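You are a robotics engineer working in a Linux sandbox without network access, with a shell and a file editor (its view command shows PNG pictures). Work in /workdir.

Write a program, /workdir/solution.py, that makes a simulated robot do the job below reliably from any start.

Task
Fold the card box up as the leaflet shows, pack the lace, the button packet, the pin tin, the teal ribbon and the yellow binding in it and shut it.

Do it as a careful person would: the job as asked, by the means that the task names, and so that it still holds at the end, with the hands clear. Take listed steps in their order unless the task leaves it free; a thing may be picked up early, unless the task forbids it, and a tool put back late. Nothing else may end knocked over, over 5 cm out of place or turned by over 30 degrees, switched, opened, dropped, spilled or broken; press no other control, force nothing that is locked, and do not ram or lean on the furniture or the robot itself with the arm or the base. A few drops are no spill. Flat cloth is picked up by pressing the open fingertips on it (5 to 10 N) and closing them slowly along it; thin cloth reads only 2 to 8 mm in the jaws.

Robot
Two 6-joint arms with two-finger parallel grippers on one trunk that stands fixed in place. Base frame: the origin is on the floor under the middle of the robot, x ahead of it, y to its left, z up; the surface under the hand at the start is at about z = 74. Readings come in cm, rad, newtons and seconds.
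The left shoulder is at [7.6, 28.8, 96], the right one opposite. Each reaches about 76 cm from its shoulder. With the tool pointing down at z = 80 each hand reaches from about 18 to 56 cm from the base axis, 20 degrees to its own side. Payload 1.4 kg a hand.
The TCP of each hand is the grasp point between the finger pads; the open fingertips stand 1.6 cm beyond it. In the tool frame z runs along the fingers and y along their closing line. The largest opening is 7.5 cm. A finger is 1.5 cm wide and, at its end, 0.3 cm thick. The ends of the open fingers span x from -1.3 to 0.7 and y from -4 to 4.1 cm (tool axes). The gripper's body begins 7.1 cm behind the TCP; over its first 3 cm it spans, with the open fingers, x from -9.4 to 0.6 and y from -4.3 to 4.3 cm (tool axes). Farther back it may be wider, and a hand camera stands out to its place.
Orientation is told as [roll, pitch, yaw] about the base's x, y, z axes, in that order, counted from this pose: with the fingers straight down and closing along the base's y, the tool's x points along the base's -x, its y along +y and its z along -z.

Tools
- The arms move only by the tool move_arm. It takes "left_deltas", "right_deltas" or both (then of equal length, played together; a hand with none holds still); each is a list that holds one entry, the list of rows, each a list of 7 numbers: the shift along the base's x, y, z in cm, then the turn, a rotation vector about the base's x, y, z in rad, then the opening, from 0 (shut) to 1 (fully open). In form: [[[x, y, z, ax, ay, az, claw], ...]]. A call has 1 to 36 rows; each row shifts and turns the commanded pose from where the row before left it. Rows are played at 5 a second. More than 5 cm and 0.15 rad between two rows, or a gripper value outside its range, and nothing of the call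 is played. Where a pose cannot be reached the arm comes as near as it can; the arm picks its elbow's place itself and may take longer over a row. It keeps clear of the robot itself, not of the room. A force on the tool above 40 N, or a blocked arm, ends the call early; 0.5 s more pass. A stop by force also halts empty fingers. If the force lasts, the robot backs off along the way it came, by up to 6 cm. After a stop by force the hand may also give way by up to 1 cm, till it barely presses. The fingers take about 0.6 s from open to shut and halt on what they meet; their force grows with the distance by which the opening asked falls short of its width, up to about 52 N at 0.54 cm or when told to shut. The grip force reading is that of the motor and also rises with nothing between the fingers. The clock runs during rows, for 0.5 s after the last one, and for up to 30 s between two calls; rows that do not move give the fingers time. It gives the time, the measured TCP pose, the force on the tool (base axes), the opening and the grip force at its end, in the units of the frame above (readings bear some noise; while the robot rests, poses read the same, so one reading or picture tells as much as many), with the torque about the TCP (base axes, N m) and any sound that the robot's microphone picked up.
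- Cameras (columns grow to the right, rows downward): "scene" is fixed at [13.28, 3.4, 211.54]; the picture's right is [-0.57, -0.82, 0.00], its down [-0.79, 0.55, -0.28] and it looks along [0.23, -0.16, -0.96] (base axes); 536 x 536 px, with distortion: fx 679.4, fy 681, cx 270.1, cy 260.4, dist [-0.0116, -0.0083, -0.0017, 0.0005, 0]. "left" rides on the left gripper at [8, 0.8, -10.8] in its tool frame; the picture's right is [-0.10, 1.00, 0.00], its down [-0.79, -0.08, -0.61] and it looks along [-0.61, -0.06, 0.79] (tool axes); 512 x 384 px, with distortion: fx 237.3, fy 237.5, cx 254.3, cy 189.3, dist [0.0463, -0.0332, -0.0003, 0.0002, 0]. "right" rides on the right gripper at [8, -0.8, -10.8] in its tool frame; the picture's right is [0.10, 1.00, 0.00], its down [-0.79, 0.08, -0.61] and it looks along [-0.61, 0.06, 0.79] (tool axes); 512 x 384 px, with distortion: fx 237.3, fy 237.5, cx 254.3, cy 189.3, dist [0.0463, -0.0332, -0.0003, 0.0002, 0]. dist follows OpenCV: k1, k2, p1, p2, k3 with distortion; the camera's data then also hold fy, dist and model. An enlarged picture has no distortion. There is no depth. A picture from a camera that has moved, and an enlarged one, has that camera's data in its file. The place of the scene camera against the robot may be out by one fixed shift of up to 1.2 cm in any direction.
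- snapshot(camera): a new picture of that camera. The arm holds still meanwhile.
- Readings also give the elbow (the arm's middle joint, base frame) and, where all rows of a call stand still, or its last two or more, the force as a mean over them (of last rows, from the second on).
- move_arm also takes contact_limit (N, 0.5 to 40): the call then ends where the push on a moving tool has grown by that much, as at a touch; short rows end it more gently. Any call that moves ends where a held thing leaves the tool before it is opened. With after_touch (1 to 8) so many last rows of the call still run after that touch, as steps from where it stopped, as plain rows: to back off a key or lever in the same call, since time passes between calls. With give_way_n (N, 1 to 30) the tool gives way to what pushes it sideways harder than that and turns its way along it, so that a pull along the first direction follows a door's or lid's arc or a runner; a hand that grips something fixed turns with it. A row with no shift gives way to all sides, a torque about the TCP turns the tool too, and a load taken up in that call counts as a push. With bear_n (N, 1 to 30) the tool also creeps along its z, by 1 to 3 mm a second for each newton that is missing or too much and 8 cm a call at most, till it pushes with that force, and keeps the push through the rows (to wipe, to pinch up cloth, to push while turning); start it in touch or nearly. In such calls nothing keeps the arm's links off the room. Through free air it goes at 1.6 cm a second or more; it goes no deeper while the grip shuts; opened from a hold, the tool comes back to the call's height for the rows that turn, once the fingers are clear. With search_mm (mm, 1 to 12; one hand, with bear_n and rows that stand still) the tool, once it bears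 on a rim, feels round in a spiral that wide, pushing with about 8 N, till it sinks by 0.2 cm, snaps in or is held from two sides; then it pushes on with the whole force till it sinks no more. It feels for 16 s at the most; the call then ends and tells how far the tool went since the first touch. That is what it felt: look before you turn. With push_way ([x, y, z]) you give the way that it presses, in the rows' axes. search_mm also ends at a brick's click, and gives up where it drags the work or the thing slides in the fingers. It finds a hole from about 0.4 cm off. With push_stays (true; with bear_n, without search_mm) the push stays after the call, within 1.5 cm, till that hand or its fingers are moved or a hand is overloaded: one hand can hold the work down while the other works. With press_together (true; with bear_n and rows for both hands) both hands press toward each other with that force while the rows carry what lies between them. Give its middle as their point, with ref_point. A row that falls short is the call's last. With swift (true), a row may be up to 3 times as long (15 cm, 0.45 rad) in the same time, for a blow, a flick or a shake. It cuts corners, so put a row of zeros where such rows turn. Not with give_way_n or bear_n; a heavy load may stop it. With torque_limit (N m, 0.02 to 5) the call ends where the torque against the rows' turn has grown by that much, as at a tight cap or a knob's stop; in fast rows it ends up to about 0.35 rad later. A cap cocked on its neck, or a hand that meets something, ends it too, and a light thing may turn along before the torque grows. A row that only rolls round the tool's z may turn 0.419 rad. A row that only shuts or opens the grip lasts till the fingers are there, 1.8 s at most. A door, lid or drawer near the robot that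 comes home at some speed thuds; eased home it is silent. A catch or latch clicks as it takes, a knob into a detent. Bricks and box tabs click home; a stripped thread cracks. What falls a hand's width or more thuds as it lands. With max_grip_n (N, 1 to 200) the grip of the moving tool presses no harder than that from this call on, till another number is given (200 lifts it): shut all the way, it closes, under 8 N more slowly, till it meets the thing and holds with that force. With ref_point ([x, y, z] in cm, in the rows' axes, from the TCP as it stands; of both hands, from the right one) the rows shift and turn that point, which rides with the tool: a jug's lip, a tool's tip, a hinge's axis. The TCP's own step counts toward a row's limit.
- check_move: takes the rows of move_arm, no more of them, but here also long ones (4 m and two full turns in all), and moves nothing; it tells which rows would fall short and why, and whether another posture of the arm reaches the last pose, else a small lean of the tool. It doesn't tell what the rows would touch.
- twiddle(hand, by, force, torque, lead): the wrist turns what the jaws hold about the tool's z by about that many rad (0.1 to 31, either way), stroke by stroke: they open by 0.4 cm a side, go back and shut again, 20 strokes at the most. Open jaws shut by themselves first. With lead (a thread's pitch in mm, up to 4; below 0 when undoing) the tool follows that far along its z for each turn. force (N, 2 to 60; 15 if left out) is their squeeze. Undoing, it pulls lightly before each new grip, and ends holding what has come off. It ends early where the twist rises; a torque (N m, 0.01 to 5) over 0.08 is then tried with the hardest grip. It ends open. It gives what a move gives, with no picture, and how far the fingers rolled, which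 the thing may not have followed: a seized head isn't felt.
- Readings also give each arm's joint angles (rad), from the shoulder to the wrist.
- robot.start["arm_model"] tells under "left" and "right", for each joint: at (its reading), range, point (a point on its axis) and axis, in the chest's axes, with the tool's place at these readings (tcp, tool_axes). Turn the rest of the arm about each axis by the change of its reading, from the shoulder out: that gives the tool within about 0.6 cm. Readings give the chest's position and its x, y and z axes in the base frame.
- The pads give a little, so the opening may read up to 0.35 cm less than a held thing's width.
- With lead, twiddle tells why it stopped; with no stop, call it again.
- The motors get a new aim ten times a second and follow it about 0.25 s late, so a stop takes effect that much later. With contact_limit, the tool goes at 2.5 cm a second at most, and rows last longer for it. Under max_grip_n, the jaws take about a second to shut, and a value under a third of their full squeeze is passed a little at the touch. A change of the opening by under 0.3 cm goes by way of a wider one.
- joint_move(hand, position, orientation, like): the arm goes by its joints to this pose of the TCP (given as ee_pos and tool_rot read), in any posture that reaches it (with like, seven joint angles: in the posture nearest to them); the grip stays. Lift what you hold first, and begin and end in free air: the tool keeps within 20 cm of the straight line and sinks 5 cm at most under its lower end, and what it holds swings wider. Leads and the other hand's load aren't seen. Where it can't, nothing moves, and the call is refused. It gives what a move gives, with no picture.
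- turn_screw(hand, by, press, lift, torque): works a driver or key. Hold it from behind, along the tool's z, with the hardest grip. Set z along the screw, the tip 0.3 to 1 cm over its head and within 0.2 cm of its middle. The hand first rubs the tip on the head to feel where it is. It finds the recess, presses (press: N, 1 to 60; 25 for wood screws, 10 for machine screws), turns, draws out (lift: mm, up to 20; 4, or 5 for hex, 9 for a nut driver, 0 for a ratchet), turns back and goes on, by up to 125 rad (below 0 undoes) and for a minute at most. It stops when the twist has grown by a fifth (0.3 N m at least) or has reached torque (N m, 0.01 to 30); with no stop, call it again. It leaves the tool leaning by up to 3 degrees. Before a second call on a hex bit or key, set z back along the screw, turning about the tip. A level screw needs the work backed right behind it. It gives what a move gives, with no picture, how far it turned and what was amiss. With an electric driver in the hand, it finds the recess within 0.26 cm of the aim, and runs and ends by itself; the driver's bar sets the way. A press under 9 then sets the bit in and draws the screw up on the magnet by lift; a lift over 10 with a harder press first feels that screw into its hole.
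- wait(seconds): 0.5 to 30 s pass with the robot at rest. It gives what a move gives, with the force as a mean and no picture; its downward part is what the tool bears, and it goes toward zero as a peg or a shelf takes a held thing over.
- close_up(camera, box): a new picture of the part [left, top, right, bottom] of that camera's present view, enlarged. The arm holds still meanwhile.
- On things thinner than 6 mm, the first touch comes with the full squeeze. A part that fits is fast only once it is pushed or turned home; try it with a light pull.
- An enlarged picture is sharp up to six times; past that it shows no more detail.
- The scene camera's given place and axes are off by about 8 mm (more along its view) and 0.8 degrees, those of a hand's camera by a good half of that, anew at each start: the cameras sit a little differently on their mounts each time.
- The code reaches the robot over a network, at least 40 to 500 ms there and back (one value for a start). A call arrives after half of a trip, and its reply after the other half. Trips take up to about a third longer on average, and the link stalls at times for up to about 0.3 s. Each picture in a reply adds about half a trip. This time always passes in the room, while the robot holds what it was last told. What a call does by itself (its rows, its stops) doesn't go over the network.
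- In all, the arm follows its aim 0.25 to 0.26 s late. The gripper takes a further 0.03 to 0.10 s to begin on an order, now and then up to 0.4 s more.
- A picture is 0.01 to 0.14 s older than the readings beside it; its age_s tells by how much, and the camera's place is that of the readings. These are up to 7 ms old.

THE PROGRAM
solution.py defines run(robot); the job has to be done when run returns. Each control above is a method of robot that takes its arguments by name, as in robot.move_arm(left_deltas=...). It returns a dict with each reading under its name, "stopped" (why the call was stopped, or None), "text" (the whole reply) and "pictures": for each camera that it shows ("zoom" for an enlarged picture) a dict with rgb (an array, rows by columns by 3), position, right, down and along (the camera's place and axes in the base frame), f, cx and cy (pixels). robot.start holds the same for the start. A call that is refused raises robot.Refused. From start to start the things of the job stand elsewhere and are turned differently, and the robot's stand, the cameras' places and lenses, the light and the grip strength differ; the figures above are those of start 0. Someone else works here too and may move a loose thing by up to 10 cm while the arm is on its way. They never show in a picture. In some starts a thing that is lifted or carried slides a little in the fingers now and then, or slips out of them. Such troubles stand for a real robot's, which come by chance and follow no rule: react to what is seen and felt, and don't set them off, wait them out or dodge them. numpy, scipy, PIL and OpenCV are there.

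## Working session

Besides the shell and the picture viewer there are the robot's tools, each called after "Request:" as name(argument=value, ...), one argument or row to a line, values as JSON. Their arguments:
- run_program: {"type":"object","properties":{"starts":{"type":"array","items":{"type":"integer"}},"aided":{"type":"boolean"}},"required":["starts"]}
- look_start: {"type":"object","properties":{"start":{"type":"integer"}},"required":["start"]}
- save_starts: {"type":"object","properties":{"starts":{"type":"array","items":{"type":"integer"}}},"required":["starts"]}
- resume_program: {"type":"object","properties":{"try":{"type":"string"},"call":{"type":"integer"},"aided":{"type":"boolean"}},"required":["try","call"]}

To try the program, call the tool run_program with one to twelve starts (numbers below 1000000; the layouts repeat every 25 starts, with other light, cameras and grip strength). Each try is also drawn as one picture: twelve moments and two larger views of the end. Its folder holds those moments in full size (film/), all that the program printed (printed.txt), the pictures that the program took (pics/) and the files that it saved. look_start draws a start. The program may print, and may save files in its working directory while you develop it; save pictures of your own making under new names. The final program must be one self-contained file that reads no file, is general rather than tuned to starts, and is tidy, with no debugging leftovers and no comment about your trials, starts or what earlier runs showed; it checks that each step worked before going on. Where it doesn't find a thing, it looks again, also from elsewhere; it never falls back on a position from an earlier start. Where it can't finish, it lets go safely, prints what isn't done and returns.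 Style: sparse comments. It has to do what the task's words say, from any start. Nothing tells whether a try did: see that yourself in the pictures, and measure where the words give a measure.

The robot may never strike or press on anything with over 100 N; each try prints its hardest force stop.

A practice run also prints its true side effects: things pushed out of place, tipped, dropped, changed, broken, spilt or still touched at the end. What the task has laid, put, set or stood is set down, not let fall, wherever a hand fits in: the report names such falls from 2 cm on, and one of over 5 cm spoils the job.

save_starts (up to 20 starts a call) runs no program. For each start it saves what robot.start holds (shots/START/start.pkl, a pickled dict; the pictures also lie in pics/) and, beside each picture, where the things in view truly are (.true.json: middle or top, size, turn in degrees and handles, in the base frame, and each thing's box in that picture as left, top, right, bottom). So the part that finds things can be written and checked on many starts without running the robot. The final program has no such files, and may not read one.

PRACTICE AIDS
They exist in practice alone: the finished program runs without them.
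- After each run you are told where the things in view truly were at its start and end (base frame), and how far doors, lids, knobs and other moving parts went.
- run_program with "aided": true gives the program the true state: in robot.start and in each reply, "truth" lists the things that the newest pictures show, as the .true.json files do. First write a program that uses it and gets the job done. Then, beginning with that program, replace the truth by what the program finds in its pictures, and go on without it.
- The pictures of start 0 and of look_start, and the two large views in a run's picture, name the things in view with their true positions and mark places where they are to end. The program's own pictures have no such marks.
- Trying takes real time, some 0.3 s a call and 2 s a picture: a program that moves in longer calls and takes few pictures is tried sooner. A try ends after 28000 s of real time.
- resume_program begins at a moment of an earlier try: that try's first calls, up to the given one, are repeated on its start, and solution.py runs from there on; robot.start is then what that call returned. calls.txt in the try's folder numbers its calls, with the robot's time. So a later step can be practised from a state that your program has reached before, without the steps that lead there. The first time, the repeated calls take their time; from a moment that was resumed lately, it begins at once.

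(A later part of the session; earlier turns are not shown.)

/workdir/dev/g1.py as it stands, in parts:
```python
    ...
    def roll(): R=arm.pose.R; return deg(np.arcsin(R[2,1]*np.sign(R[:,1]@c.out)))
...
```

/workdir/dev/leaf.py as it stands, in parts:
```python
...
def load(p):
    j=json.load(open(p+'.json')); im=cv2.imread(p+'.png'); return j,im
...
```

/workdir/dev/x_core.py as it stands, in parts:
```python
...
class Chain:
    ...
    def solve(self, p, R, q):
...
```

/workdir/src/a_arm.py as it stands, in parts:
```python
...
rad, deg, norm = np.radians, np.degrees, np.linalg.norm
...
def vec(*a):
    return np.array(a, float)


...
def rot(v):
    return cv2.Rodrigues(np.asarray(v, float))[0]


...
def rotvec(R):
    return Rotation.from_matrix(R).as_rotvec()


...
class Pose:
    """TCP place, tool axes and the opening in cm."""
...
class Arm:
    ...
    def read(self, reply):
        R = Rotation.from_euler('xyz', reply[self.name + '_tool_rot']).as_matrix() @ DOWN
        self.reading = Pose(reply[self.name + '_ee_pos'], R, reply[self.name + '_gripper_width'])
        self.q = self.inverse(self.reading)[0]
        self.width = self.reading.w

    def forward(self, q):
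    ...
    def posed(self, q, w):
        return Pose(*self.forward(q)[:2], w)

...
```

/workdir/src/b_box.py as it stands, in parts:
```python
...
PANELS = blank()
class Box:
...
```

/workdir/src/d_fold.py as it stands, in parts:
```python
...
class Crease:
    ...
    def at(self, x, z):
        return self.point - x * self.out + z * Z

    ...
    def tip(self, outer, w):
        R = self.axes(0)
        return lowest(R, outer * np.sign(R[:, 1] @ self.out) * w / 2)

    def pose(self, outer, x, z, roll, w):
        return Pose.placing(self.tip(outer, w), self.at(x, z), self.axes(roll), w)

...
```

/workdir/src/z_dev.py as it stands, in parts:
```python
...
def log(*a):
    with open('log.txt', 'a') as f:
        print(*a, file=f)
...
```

View /tmp/a.png

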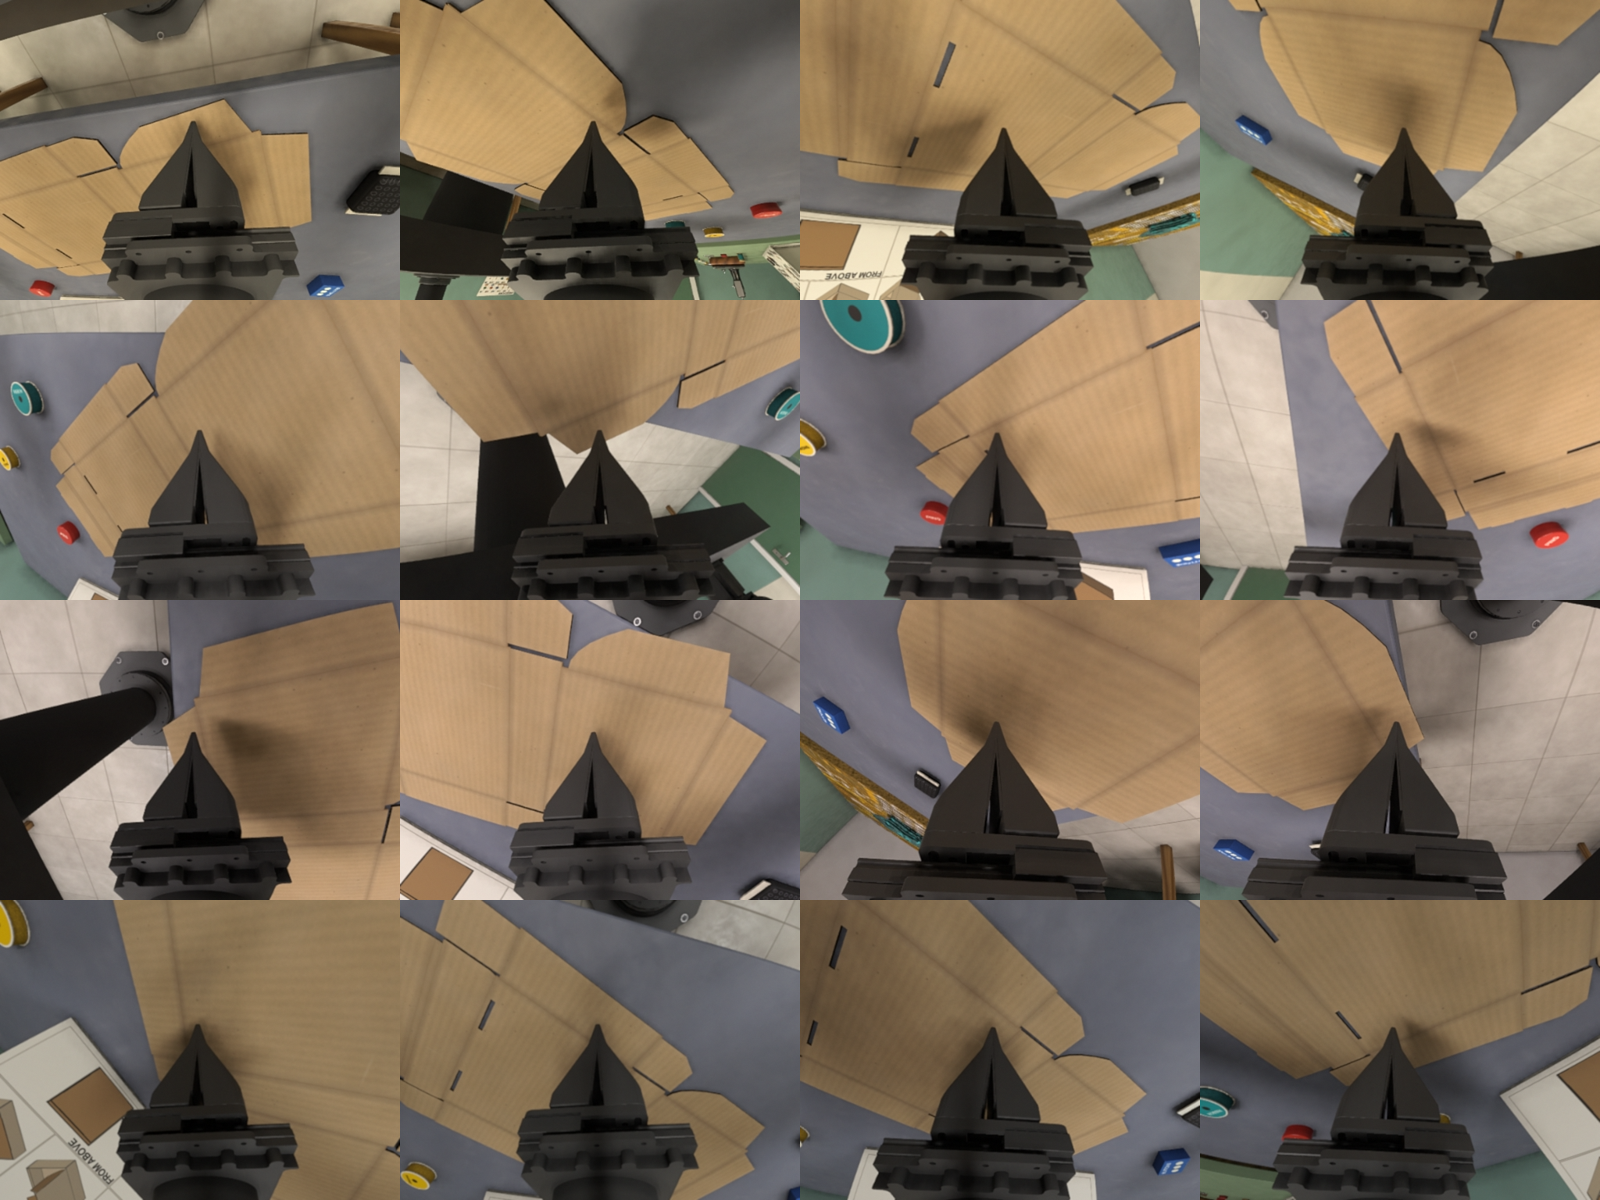

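```bash
cd /workdir; cat > dev/see0.py <<'E'
import pickle,glob
for f in ('a_arm','b_box'): exec(open('/workdir/src/%s.py'%f).read())
np.set_printoptions(precision=2,suppress=True,linewidth=200)
class View:
    def __init__(self,pic):
        self.rgb=pic['rgb']; self.p=np.array(pic['position'],float)
        self.R=Rotation.from_matrix(np.c_[pic['right'],pic['down'],pic['along']]).as_matrix()
        self.f=vec(pic['f'],pic.get('fy',pic['f'])); self.c=vec(pic['cx'],pic['cy']); self.dist=np.array(pic.get('dist',np.zeros(5)))
    def project(self,points,p=None,R=None):
        d=(points-(self.p if p is None else p))@(self.R if R is None else R)
        z=np.maximum(d[...,2],1e-3); x,y=d[...,0]/z,d[...,1]/z; r=np.minimum(x*x+y*y,2.0); k1,k2,p1,p2,_=self.dist; k=1+k1*r+k2*r*r
        return np.stack([x*k+2*p1*x*y+p2*(r+2*x*x),y*k+p1*(r+2*y*y)+2*p2*x*y],-1)*self.f+self.c
def sample(img,px): return cv2.remap(img,px[...,0].astype('f4'),px[...,1].astype('f4'),cv2.INTER_LINEAR,borderValue=np.nan)
def outline(step=.5):
    P=[];N=[]
    polys=[np.array(p[3],'f4') for p in PANELS.values()]
    for poly in polys:
        s=np.sign(cv2.contourArea(poly,True))
        for a,b in zip(poly,np.roll(poly,-1,0)):
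            L=norm(b-a); n=s*vec(b[1]-a[1],a[0]-b[0])/L
            for t in (np.arange(int(L/step)+1)+.5)/(int(L/step)+1):
                p=a+t*(b-a)
                if all(cv2.pointPolygonTest(q,tuple(map(float,p+d*n)),False)<0 for q in polys for d in (.1,.3,.6,1.0)): P.append([*p,0]); N.append([*n,0])
    return np.array(P),np.array(N)
OP,ON=outline()
def fit(view,box,pivot,show=None):
    img=cv2.GaussianBlur(view.rgb.astype('f4'),(0,0),.8); L=np.log(img+8); ch=np.dstack([L[...,0]-L[...,1],L[...,1]-L[...,2]])
    P=OP@box.R.T+box.origin; N=ON@box.R.T
    P[:,2]=box.origin[2]+np.where(((view.p-P)*N).sum(1)>0,.2,.3)
    inner=view.project(np.array([box.at(u,v,.3) for u in np.linspace(-8,8,12) for v in np.linspace(-16,30,30)]))[None]
    c=sample(ch,inner)[0]; c=c[np.isfinite(c[:,0])&(c.sum(1)>.25)]; tan=np.median(c,0)
    card=np.exp(-((ch-tan)**2/[.09**2,.15**2]).sum(2)/2).astype('f4'); warm=(img[...,0]-img[...,2]).astype('f4')
    hand=(img.max(2)<85)&(ch.sum(2)<.25); n,lab=cv2.connectedComponents(cv2.erode(hand.astype('u1'),np.ones((3,3)))); hand=cv2.dilate((lab==lab[-8,256]).astype('u1'),np.ones((11,11))).astype('f4')
    def cam(x):
        S=rot(x[3:]); return pivot+x[:3]+S@(view.p-pivot),S@view.R
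    x=np.zeros(6); prior=1/vec(1,1,1,.06,.06,.06)
    for reach,sig in ((30,10),(24,6),(16,4),(10,2.5),(6,1.5),(4,1),(4,.7),(4,.7)):
        p,R=cam(x); px=view.project(P,p,R); T=np.cross(N,Z); t=view.project(P+.05*T,p,R)-px; n=np.c_[t[:,1],-t[:,0]]; n/=norm(n,axis=1)[:,None]+1e-9
        n*=np.sign(((view.project(P+.05*N,p,R)-px)*n).sum(1))[:,None]
        s=np.arange(-reach-4,reach+4.1,.5); grid=px[:,None]+s[None,:,None]*n[:,None]
        C,Wm,H=sample(card,grid),sample(warm,grid),sample(hand,grid)
        i=np.arange(8,len(s)-8); drop=(Wm[:,i-2]-Wm[:,i+2])/np.maximum(Wm[:,i-6],15)
        sc=np.nan_to_num(drop*C[:,i-6]*(1-C[:,i+6])*(1-H[:,i]))*np.exp(-(s[i]/reach)**2/2)
        j=sc.argmax(1); k=np.arange(len(P)); ok=(sc[k,j]>.15)&(((P-p)@R[:,2])>3)
        w=np.clip(np.nan_to_num(drop),0,None)**2*(np.abs(np.arange(len(i))-j[:,None])<=3); off=(w*s[i]).sum(1)/(w.sum(1)+1e-9)
        tgt=(px+off[:,None]*n)[ok]; nn=n[ok]
        for _ in range(3):
            f=lambda x:((view.project(P[ok],*cam(x))-tgt)*nn).sum(1)
            r=f(x); J=np.array([(f(x+e*1e-4)-r)/1e-4 for e in np.eye(6)]).T; w=1/(1+(r/sig)**2)/sig**2/6
            A=(J.T*w)@J+np.diag(prior**2); x=x-np.linalg.solve(A,(J.T*w)@r+prior**2*x)
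    if show is not None:
        im=view.rgb.copy()
        for q in view.project(P): cv2.circle(im,tuple(np.clip(q,-999,999).astype(int).tolist()),1,(255,0,0),-1)
        for q in view.project(P,*cam(x)): cv2.circle(im,tuple(np.clip(q,-999,999).astype(int).tolist()),1,(0,255,0),-1)
        show.append(im)
    return x,np.linalg.inv(A),(np.abs(r)<1.5).sum(),np.median(np.abs(r))
if __name__=='__main__':
    from PIL import Image
    out={}; show=[]
    for s in (14,0,6,9):
        D,st=pickle.load(open('runs/053_start%d/cal.pkl'%s,'rb'))
        for d in D:
            for e in (d,d.get('loaded')):
                if e is None: continue
                b=Box([0,0,0],0); vars(b).update(e['box']); pose=Pose(**e['reading']); tip=pose.at(vec(0,0,1.6))
                x,C,n,m=fit(View(e['pic']),b,tip,show); e['fit']=x,C,n; e['cam']=View(e['pic']).p,View(e['pic']).R; del e['pic']
                print(s,e['arm'][0],'L' if e is not d else ' ',tip[:2],x[:3],deg(x[3:]),'sd',np.sqrt(np.diag(C))[:3],n,'%.2f'%m,'dz %.2f'%-d['z'])
        out[s]=D
    pickle.dump(out,open('/tmp/fits.pkl','wb'))
    W=Image.new('RGB',(1600,1200))
    for k,im in enumerate(show[::6][:16]): W.paste(Image.fromarray(im).resize((400,300)),(k%4*400,k//4*300))
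    W.save('/tmp/a.png')
E
time python3 dev/see0.py
```

```text
14 l   [30.49 11.21] [-0.14  0.23  0.65] [-2.85 -0.89  5.86] sd [0.01 0.03 0.03] 198 0.16 dz -0.06
14 l L [30.39 11.11] [-0.06  0.22  0.67] [-2.9  -1.02  5.89] sd [0.02 0.02 0.03] 173 0.16 dz -0.06
14 l   [24.4  16.45] [0.14 0.17 0.57] [-0.88 -1.42  6.21] sd [0.02 0.03 0.05] 169 0.07 dz -0.06
14 l L [24.4  16.44] [0.23 0.26 0.59] [-0.88 -1.33  6.38] sd [0.02 0.03 0.04] 163 0.09 dz -0.06
14 l   [34.76 12.79] [0.17 0.67 0.88] [-0.94  0.76  6.  ] sd [0.1  0.05 0.05] 105 0.17 dz 0.35
14 l L [34.39 12.67] [0.66 0.57 1.36] [-1.75  0.06  6.26] sd [0.07 0.04 0.04] 94 0.16 dz 0.35
14 l   [38.27 13.25] [-0.28 -0.1   0.02] [-2.77 -3.37  6.13] sd [0.07 0.03 0.02] 111 0.09 dz -0.53
14 l   [46.63 13.58] [-0.07  0.39  0.67] [-0.4   0.74  6.24] sd [0.02 0.03 0.05] 188 0.08 dz 0.06
14 l   [43.26 18.1 ] [-0.03  0.19  0.58] [-1.22 -1.14  6.65] sd [0.03 0.03 0.05] 142 0.09 dz -0.01
14 l   [43.61 -2.49] [0. 0. 0.] [0. 0. 0.] sd [1. 1. 1.] 0 nan dz 0.03
14 l   [46.86 18.09] [-0.29  0.14  0.74] [-1.69 -0.33  6.12] sd [0.02 0.02 0.04] 184 0.07 dz 0.08
14 l   [26.78 14.62] [-0.01  0.29  0.69] [-1.41 -1.47  6.15] sd [0.03 0.04 0.06] 102 0.12 dz 0.07
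14 l   [32.74 -7.19] [-0.18  0.58  0.38] [-0.27  0.96  6.24] sd [0.16 0.16 0.2 ] 94 0.05 dz -0.22
14 r   [49.16 -6.03] [-0.65 -0.19 -0.02] [-1.39 -0.33 -0.6 ] sd [0.41 0.31 0.25] 92 0.03 dz -0.14
14 r L [48.92 -6.19] [0. 0. 0.] [0. 0. 0.] sd [1. 1. 1.] 0 nan dz -0.14
14 r   [37.41 -7.33] [-0.04 -0.74  0.02] [-1.81 -0.29 -0.59] sd [0.04 0.06 0.03] 179 0.08 dz -0.15
14 r L [37.22 -7.51] [ 0.04 -0.6   0.32] [-1.21 -0.41 -0.65] sd [0.03 0.05 0.03] 154 0.05 dz -0.15
14 r   [28.88 -0.14] [ 0.15 -0.74  0.01] [-1.82 -0.93 -0.41] sd [0.02 0.07 0.05] 192 0.16 dz -0.26
14 r L [29.02 -0.35] [-0.   -0.54  0.33] [-1.11 -0.39 -0.35] sd [0.03 0.17 0.23] 122 0.09 dz -0.26
14 r   [44.4  -7.14] [ 0.05 -0.69  0.29] [-1.87 -0.13 -0.51] sd [0.17 0.09 0.17] 113 0.04 dz -0.01
14 r   [42.61 -7.87] [ 0.3  -0.71  0.39] [-1.65 -0.33 -0.48] sd [0.09 0.04 0.06] 133 0.05 dz 0.08
14 r   [48.95 -2.12] [0. 0. 0.] [0. 0. 0.] sd [1. 1. 1.] 0 nan dz -0.14
14 r   [31.72 14.02] [0. 0. 0.] [0. 0. 0.] sd [1. 1. 1.] 0 nan dz -0.22
14 r   [29.1  11.38] [0. 0. 0.] [0. 0. 0.] sd [1. 1. 1.] 0 nan dz -0.12
14 r   [ 35.66 -10.33] [-0.18 -0.76 -0.03] [-1.4  -0.23 -0.38] sd [0.05 0.05 0.07] 195 0.06 dz -0.07
14 r   [ 42.94 -11.13] [ 0.24 -0.71  0.53] [-1.62 -0.18 -0.32] sd [0.14 0.09 0.15] 85 0.04 dz 0.12
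0 l   [39.06  2.95] [-0.28 -0.28  0.49] [-1.99  0.47  2.59] sd [0.26 0.26 0.17] 87 0.04 dz 0.21
0 l L [38.89  3.22] [-0.22 -0.62  0.77] [-2.85 -0.84  1.64] sd [0.39 0.26 0.14] 74 0.09 dz 0.21
0 l   [35.17  0.27] [-0.26 -0.01  0.44] [-1.23  1.11  2.84] sd [0.06 0.08 0.04] 157 0.06 dz 0.16
0 l L [35.17  0.54] [-0.31 -0.2   0.8 ] [-2.    1.34  2.93] sd [0.05 0.06 0.03] 167 0.08 dz 0.16
0 l   [38.51  7.8 ] [-0.41  0.37 -0.08] [-1.65  0.58  3.09] sd [0.03 0.02 0.03] 131 0.13 dz -0.19
0 l L [38.3   7.83] [-0.2   0.42  0.11] [-1.46 -0.09  2.98] sd [0.02 0.02 0.03] 100 0.10 dz -0.19
0 l   [29.45 -3.6 ] [ 0.11  0.33 -0.22] [-0.31  0.5   3.04] sd [0.12 0.22 0.09] 75 0.04 dz -0.26
0 l   [27.3   1.48] [-0.14  0.49  0.03] [-1.17  1.66  1.91] sd [0.16 0.13 0.14] 90 0.07 dz -0.16
0 l   [42.44 11.89] [-0.38 -0.5   0.11] [-2.97 -0.06  2.09] sd [0.11 0.1  0.06] 95 0.07 dz 0.08
0 l   [37.56  3.14] [ 0.02 -0.22  0.4 ] [-2.31  0.89  2.48] sd [0.16 0.05 0.08] 101 0.10 dz 0.20
0 l   [44.98  7.38] [-0.4  -0.27  0.05] [-1.53 -0.35  2.76] sd [0.06 0.12 0.21] 109 0.06 dz 0.05
0 l   [40.67  6.66] [-0.67  0.23 -0.43] [-2.28  0.07  2.9 ] sd [0.09 0.07 0.07] 88 0.07 dz -0.58
0 l   [43.42  9.  ] [-0.13 -0.43  0.32] [-2.23 -0.08  2.8 ] sd [0.16 0.08 0.08] 81 0.07 dz 0.15
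0 r   [36.92  5.83] [-0.57  0.25 -0.28] [ 0.4  -0.23  1.45] sd [0.04 0.04 0.02] 186 0.11 dz -0.14
0 r L [36.6   5.55] [-0.28  0.62  0.08] [ 1.22 -0.95  1.24] sd [0.05 0.04 0.02] 170 0.09 dz -0.14
0 r   [ 43.65 -20.37] [-0.72  0.48  0.07] [ 1.01 -0.29  1.42] sd [0.21 0.23 0.25] 105 0.06 dz 0.03
0 r L [ 43.56 -20.11] [-0.65  0.26  0.24] [ 0.82 -0.4   1.31] sd [0.21 0.2  0.19] 101 0.04 dz 0.03
0 r   [ 39.51 -17.93] [-0.4  -0.3  -0.03] [ 0.96 -0.66  1.11] sd [0.04 0.04 0.04] 211 0.08 dz 0.01
0 r L [ 39.35 -17.89] [-0.33 -0.38  0.11] [ 0.75 -0.82  1.14] sd [0.04 0.05 0.04] 162 0.07 dz 0.01
0 r   [ 46.19 -17.03] [-0.29 -0.5  -0.05] [ 0.82 -0.63  1.01] sd [0.03 0.03 0.03] 183 0.06 dz 0.03
0 r   [ 39.07 -10.96] [-0.28 -0.51  0.03] [ 0.62 -0.38  1.2 ] sd [0.07 0.08 0.1 ] 147 0.05 dz -0.05
0 r   [28.67 -3.23] [ 0.07 -0.74  0.08] [-0.71  0.    1.09] sd [0.05 0.05 0.18] 124 0.08 dz -0.11
0 r   [ 37.6  -15.53] [-0.07  0.81  0.24] [ 1.41 -1.16  0.99] sd [0.16 0.04 0.33] 83 0.07 dz 0.21
0 r   [ 43.94 -15.79] [-0.11  0.86 -0.17] [ 1.47 -1.67  1.03] sd [0.35 0.15 0.23] 82 0.05 dz 0.05
0 r   [30.64  4.97] [ 0.47 -0.07 -0.16] [0.06 0.18 0.88] sd [0.06 0.12 0.03] 94 0.19 dz -0.26
0 r   [34.12  6.35] [ 0.34 -0.18 -0.2 ] [ 0.92 -0.61  0.78] sd [0.05 0.11 0.04] 94 0.26 dz -0.29
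6 l   [51.14  7.08] [-1.04  0.34  0.36] [-0.18  0.47  3.11] sd [0.22 0.19 0.06] 89 0.07 dz -0.13
6 l L [50.71  7.18] [-0.63  0.41  0.71] [-1.23 -0.13  1.65] sd [0.34 0.35 0.09] 46 0.07 dz -0.13
6 l   [35.17 11.07] [0.83 1.1  0.88] [ 1.41 -0.44  3.3 ] sd [0.13 0.16 0.12] 63 0.11 dz -0.08
6 l L [35.21 10.8 ] [0.51 1.02 0.34] [0.56 0.93 2.01] sd [0.17 0.19 0.55] 27 0.34 dz -0.08
6 l   [34.63  9.92] [-0.72  0.29  0.63] [1.05 0.16 3.11] sd [0.02 0.05 0.06] 133 0.08 dz -0.06
6 l L [34.65 10.14] [-0.57  0.32  0.83] [0.66 0.15 3.41] sd [0.02 0.04 0.04] 119 0.06 dz -0.06
6 l   [43.18  7.93] [-0.63 -0.13  0.61] [0.86 0.53 3.28] sd [0.13 0.08 0.11] 92 0.13 dz -0.10
6 l   [41.22  4.32] [-0.63  0.31  0.67] [1.62 0.97 2.88] sd [0.04 0.04 0.05] 114 0.09 dz -0.18
6 l   [41.79 10.23] [0.07 1.31 0.66] [ 0.79 -0.16  3.38] sd [0.04 0.02 0.03] 186 0.11 dz -0.05
6 l   [45.24  7.35] [-0.59 -0.24  0.19] [-0.16 -0.3   3.47] sd [0.15 0.1  0.07] 114 0.10 dz -0.12
6 l   [38.1   9.67] [0.67 1.41 0.48] [1.54 0.64 3.07] sd [0.07 0.04 0.08] 152 0.07 dz -0.04
6 l   [39.34 -6.87] [-0.8   0.8   0.08] [0.62 0.21 3.27] sd [0.03 0.05 0.07] 193 0.12 dz -0.35
6 l   [46.92 12.11] [-0.31  1.09  0.64] [0.59 0.18 3.21] sd [0.08 0.03 0.06] 96 0.40 dz -0.07
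6 r   [ 44.25 -15.66] [ 0.23  1.01 -1.66] [1.03 0.11 1.07] sd [0.03 0.06 0.07] 112 0.05 dz -0.33
6 r L [ 43.97 -15.65] [ 0.51  0.94 -1.36] [ 0.7  -0.73  0.88] sd [0.02 0.06 0.06] 112 0.06 dz -0.33
6 r   [47.06  7.72] [-0.46  1.09 -1.33] [ 0.58 -0.1   1.4 ] sd [0.12 0.11 0.03] 83 0.11 dz -0.39
6 r L [47.08  7.81] [-0.17  1.27 -0.93] [ 1.08 -0.93  1.6 ] sd [0.12 0.11 0.03] 77 0.07 dz -0.39
6 r   [ 48.23 -13.17] [ 0.23 -0.76 -1.25] [ 2.68 -0.87  0.16] sd [0.18 0.11 0.05] 69 0.06 dz 0.08
6 r L [ 47.98 -13.23] [-0.   -0.72 -0.97] [ 2.97 -1.12  0.48] sd [0.37 0.09 0.14] 71 0.06 dz 0.08
6 r   [ 38.98 -19.48] [-0.76  1.02 -0.68] [ 2.1  -1.56  0.37] sd [0.13 0.12 0.2 ] 108 0.07 dz 0.09
6 r   [ 52.84 -11.98] [ 0.8  -0.61 -0.96] [ 1.7  -0.1   1.21] sd [0.23 0.3  0.14] 74 0.06 dz 0.18
6 r   [ 38.43 -13.33] [ 0.92  0.55 -1.41] [ 1.81 -0.19  0.48] sd [0.02 0.04 0.03] 174 0.12 dz -0.07
6 r   [33.49  7.86] [-0.15  0.85 -1.48] [0.4  1.23 1.22] sd [0.03 0.11 0.22] 73 0.07 dz -0.55
6 r   [ 51.81 -10.08] [ 0.6  -0.75 -0.99] [2.   0.54 0.98] sd [0.26 0.31 0.14] 92 0.05 dz 0.04
6 r   [ 44.38 -14.27] [-0.48  0.67 -0.79] [ 1.25 -0.36  1.44] sd [0.4  0.31 0.41] 88 0.07 dz -0.05
6 r   [49.96 -9.39] [0. 0. 0.] [0. 0. 0.] sd [1. 1. 1.] 0 nan dz -0.31
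9 l   [44.67 11.1 ] [-0.66  0.93  0.85] [1.52 5.   0.06] sd [0.06 0.06 0.23] 66 0.11 dz -0.30
9 l L [44.36 11.14] [-0.38  0.97  1.18] [1.   3.62 0.54] sd [0.02 0.04 0.26] 51 0.13 dz -0.30
9 l   [ 53.41 -11.93] [-1.27  0.52 -1.39] [ 2.14  2.11 -1.19] sd [0.8  0.97 0.75] 27 0.02 dz -2.12
9 l L [ 53.62 -12.56] [-0.79  0.32 -0.96] [ 1.91  0.86 -1.24] sd [0.82 0.97 0.7 ] 35 0.08 dz -2.12
9 l   [37.64 -3.83] [-0.39  2.42 -0.26] [ 4.38  3.81 -0.51] sd [0.08 0.12 0.14] 125 0.07 dz -1.15
9 l L [37.07 -3.63] [0.1  2.2  0.39] [ 4.05  2.61 -0.25] sd [0.19 0.24 0.21] 93 0.05 dz -1.15
9 l   [46.54 15.02] [-0.32  0.54  1.25] [ 0.64  4.32 -0.03] sd [0.1  0.11 0.2 ] 56 0.16 dz 0.18
9 l   [35.64 -6.98] [0.14 2.27 0.57] [ 4.03  3.58 -0.33] sd [0.03 0.05 0.04] 174 0.09 dz -0.52
9 l   [42.84  8.93] [-0.45  1.33  1.17] [ 2.35  4.28 -0.5 ] sd [0.03 0.04 0.11] 125 0.08 dz -0.01
9 l   [40.43 -4.55] [0.05 0.91 0.73] [2.96 0.06 0.  ] sd [0.45 0.74 0.85] 17 0.11 dz -0.83
9 l   [38.5 -9.9] [-0.01  1.67 -0.68] [ 5.35  4.27 -0.66] sd [0.49 0.44 0.44] 58 0.21 dz -1.08
9 l   [38.07 -6.15] [-0.52  0.21  0.2 ] [1.08 0.15 2.55] sd [0.55 0.94 0.94] 19 0.39 dz -0.93
9 l   [48.24 -9.18] [-0.59  0.98 -0.19] [ 4.71  2.43 -0.34] sd [0.33 0.65 0.06] 53 0.20 dz -1.39
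9 r   [40.53 -8.56] [-0.24  1.05  0.29] [ 1.57 -1.99 -0.16] sd [0.04 0.09 0.05] 168 0.08 dz 0.26
9 r L [40.32 -8.79] [-0.04  1.16  0.41] [ 1.61 -2.6  -0.14] sd [0.05 0.09 0.04] 143 0.07 dz 0.26
9 r   [39.96 -3.16] [-0.28  0.77 -0.02] [ 1.53 -2.23 -0.48] sd [0.05 0.14 0.16] 138 0.08 dz -0.13
9 r L [40.05 -3.3 ] [-0.37  0.92  0.14] [ 1.58 -1.99 -0.19] sd [0.07 0.13 0.13] 124 0.11 dz -0.13
9 r   [ 43.38 -13.57] [ 0.26  0.9  -0.08] [ 0.72 -2.9   0.11] sd [0.28 0.27 0.21] 50 0.05 dz -0.03
9 r L [ 43.38 -13.62] [0.24 0.8  0.07] [ 1.22 -2.87  0.18] sd [0.3  0.35 0.25] 36 0.07 dz -0.03
9 r   [ 46.26 -14.05] [0.41 0.61 0.29] [ 0.69 -2.78  0.1 ] sd [0.35 0.19 0.07] 40 0.07 dz 0.23
9 r   [ 46.52 -17.96] [-0.2   0.22  0.02] [ 1.11 -2.82 -0.08] sd [0.2  0.11 0.14] 83 0.05 dz -0.17
9 r   [ 46.91 -17.71] [0.32 0.63 0.24] [ 0.67 -2.95  0.12] sd [0.31 0.24 0.15] 39 0.06 dz 0.22
9 r   [ 49.83 -15.73] [0.33 0.37 0.5 ] [ 1.42 -1.58  0.26] sd [0.81 0.62 0.65] 29 0.05 dz 0.20
9 r   [44.11 -7.41] [-0.3   0.17  0.29] [ 1.   -2.32 -0.29] sd [0.09 0.34 0.11] 106 0.08 dz -0.10
9 r   [46.73 -6.01] [0.27 0.48 0.49] [ 1.09 -2.46  0.28] sd [0.35 0.46 0.35] 37 0.06 dz 0.32
9 r   [47.85 -6.62] [-0.17  0.75  0.15] [ 1.04 -2.26  0.17] sd [0.11 0.16 0.15] 102 0.11 dz 0.03
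numpy/_core/fromnumeric.py:3860: RuntimeWarning: Mean of empty slice.
  return _methods._mean(a, axis=axis, dtype=dtype,
numpy/_core/_methods.py:144: RuntimeWarning: invalid value encountered in scalar divide
  ret = ret.dtype.type(ret / rcount)

real	0m7.435s
user	0m6.659s
sys	0m0.457s
```

View /tmp/a.png

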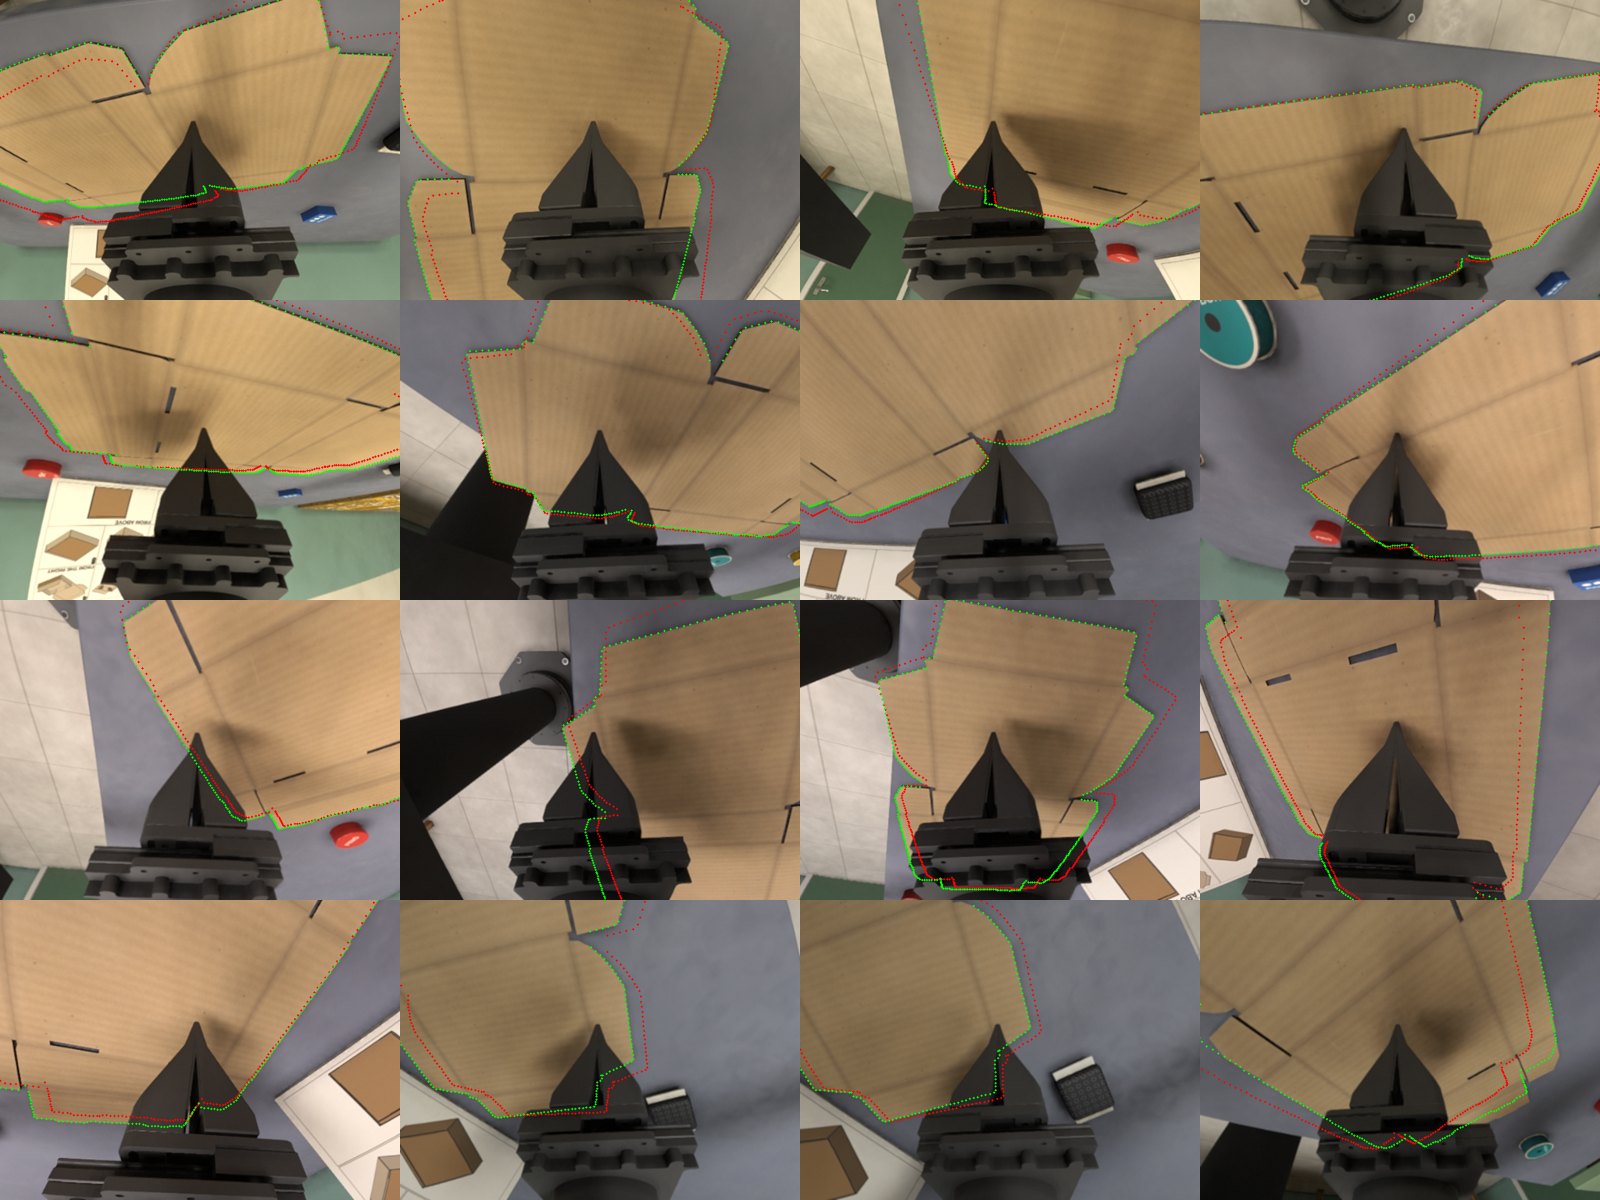

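```bash
cd /workdir; cat > dev/cal1.py <<'E'
exec(open('/workdir/dev/see0.py').read().split("if __name__")[0])
from scipy.optimize import least_squares
out=pickle.load(open('/tmp/fits.pkl','rb')); st=pickle.load(open('shots/14/start.pkl','rb'))
def grav(arm,q):
    p,R,pts,axes=arm.forward(q); m=[(0.5*(pts[1]+pts[2]),8,2),(pts[2],5,2),(0.5*(pts[2]+pts[3]),5,3),(pts[3],4,3),(pts[4],4,4),(p+R@vec(-4,0,-10),8,6)]
    return sum(np.cross(axes,c-pts)@(-w*Z)*(np.arange(6)<k) for c,w,k in m)
for mode in ('off','off+tool'):
  print(mode)
  for s,D in out.items():
    for name in ('left','right'):
        arm=Arm(name,st); E=[d for d in D if d['arm']==name and d['fit'][2]>50 and abs(d['Ft'][2])>.5]; T=[d for d in D if d['arm']==name and d['Ft'][2]<-1]
        def pred(d,x):
            r=Pose(**d['reading']); r0=arm.posed(d['q'],0); t=arm.posed(d['q']+x[:6],0)
            S=t.R@r0.R.T; tip=vec(0,0,1.6); return t.at(tip)-r0.at(tip)+r.R@x[12:15],rotvec(S),r,t.at(d['point'])-r0.at(d['point'])+r.R@x[12:15]
        def res(x,raw=False):
            o=[]
            for d in E:
                dp,dr,r,_=pred(d,x); Rc=d['cam'][1]; w=Rc@x[9:12]
                e=np.r_[dp+Rc@x[6:9]+np.cross(w,r.at(vec(0,0,1.6))-d['cam'][0]),dr+w]-d['fit'][0]
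                C=d['fit'][1]*4+np.diag(vec(.1,.1,.1,.004,.004,.004)**2)
                o.append(e if raw else np.linalg.solve(np.linalg.cholesky(C),e))
            z=np.array([pred(d,x)[3][2]+d['z'] for d in T])
            if raw: return np.array(o),z
            return np.r_[np.ravel(o),z/.1,x/np.r_[[.05]*6,.5,.5,.8,[.01]*3,[1e-3 if mode=='off' else 1]*3]]
        o=least_squares(res,np.zeros(15),loss='soft_l1'); x=o.x; e,z=res(x,True)
        print(s,name[0],len(E),'q',deg(x[:6]),'cam',x[6:9],deg(x[9:12]),x[12:],'| rms',np.sqrt((e[:,:3]**2).mean(0)),deg(np.sqrt((e[:,3:]**2).mean(0))),'z %.2f'%z.std(),'cost %.0f'%o.cost)
E
python3 dev/cal1.py
```

```text
off
14 l 8 q [-0.77 -1.25  2.37 -2.38 -0.73  5.46] cam [ 0.25  0.45 -0.45] [-0.46  0.12 -0.11] [-0.  0. -0.] | rms [0.21 0.2  0.17] [0.36 0.28 0.15] z 0.18 cost 25
14 r 7 q [ 0.36  0.49 -0.69  0.87  1.64  0.42] cam [-0.34 -0.05 -0.5 ] [-0.11 -0.12  0.03] [-0. -0. -0.] | rms [0.14 0.05 0.05] [0.12 0.2  0.25] z 0.09 cost 10
0 l 10 q [-0.71 -0.75  1.66 -1.63 -1.73  2.26] cam [-0.08 -0.12 -0.33] [ 0.1   0.   -0.02] [ 0. -0. -0.] | rms [0.11 0.08 0.13] [0.26 0.32 0.19] z 0.13 cost 16
0 r 10 q [-0.08 -0.68  1.29 -1.48 -0.56 -1.2 ] cam [ 0.14 -0.5  -0.36] [-0.01  0.12  0.09] [ 0. -0. -0.] | rms [0.09 0.14 0.16] [0.49 0.42 0.18] z 0.15 cost 25
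6 l 10 q [-0.31  0.63 -0.84  0.82  0.69  2.78] cam [ 0.32 -0.29 -1.15] [ 0.14  0.18 -0.11] [ 0.  0. -0.] | rms [0.1  0.11 0.08] [0.24 0.21 0.21] z 0.08 cost 13
6 r 9 q [-0.62  0.15  0.05 -0.44 -1.93 -0.89] cam [ 0.41 -0.01  1.45] [-0.07 -0.13 -0.49] [-0.  0. -0.] | rms [0.2  0.17 0.21] [0.54 0.75 0.37] z 0.15 cost 25
9 l 7 q [-1.63  3.79 -5.48  7.28 -0.13 -1.73] cam [-0.21  0.25 -1.27] [-0.45  0.12  0.32] [ 0. -0. -0.] | rms [0.46 0.99 0.26] [0.98 0.71 0.34] z 0.18 cost 61
9 r 5 q [ 0.5  -0.75  1.02 -2.41  0.01  0.46] cam [ 0.23 -0.52 -0.42] [-0.37  0.08  0.14] [-0. -0. -0.] | rms [0.2  0.18 0.12] [0.1  0.44 0.27] z 0.08 cost 11
off+tool
14 l 8 q [-0.74 -0.96  2.48 -2.78 -0.72  5.5 ] cam [ 0.05  0.19 -0.62] [-0.45  0.1  -0.1 ] [-0.35  0.17 -0.23] | rms [0.22 0.21 0.13] [0.36 0.28 0.15] z 0.14 cost 22
14 r 7 q [ 0.32  1.1  -0.86  0.48  1.69  0.43] cam [-0.2  -0.01 -0.41] [-0.12 -0.03  0.04] [ 0.07 -0.12 -0.4 ] | rms [0.09 0.08 0.08] [0.13 0.18 0.24] z 0.08 cost 8
0 l 10 q [-0.71 -0.31  1.56 -1.88 -1.75  2.2 ] cam [ 0.01 -0.15 -0.29] [ 0.03  0.   -0.07] [ 0.03 -0.09 -0.29] | rms [0.13 0.08 0.11] [0.26 0.36 0.18] z 0.11 cost 13
0 r 10 q [-0.16 -0.26  1.25 -1.81 -0.58 -1.24] cam [ 0.22 -0.5  -0.34] [-0.03  0.17  0.07] [ 0.   -0.1  -0.29] | rms [0.11 0.14 0.15] [0.46 0.46 0.18] z 0.15 cost 24
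6 l 10 q [-0.32  0.76 -0.7   0.54  0.68  2.88] cam [ 0.03 -0.23 -1.08] [ 0.15  0.1  -0.03] [ 0.05  0.32 -0.17] | rms [0.1  0.11 0.08] [0.24 0.21 0.21] z 0.07 cost 12
6 r 9 q [-0.67  0.65  0.37 -1.34 -1.92 -1.24] cam [ 0.04 -0.06  1.53] [ 0.02 -0.26 -0.24] [-0.02  0.34 -0.6 ] | rms [0.18 0.13 0.18] [0.47 0.68 0.35] z 0.12 cost 19
9 l 7 q [-1.53  4.65 -5.17  5.97 -0.07 -1.67] cam [-0.16  0.4  -1.15] [-0.28  0.29  0.37] [ 0.18 -0.11 -0.89] | rms [0.44 1.05 0.27] [0.99 0.7  0.37] z 0.17 cost 58
9 r 5 q [ 0.47 -0.53  1.15 -2.67 -0.01  0.54] cam [ 0.43 -0.55 -0.41] [-0.43  0.16  0.06] [-0.05 -0.18 -0.24] | rms [0.21 0.15 0.11] [0.08 0.49 0.27] z 0.06 cost 10
```

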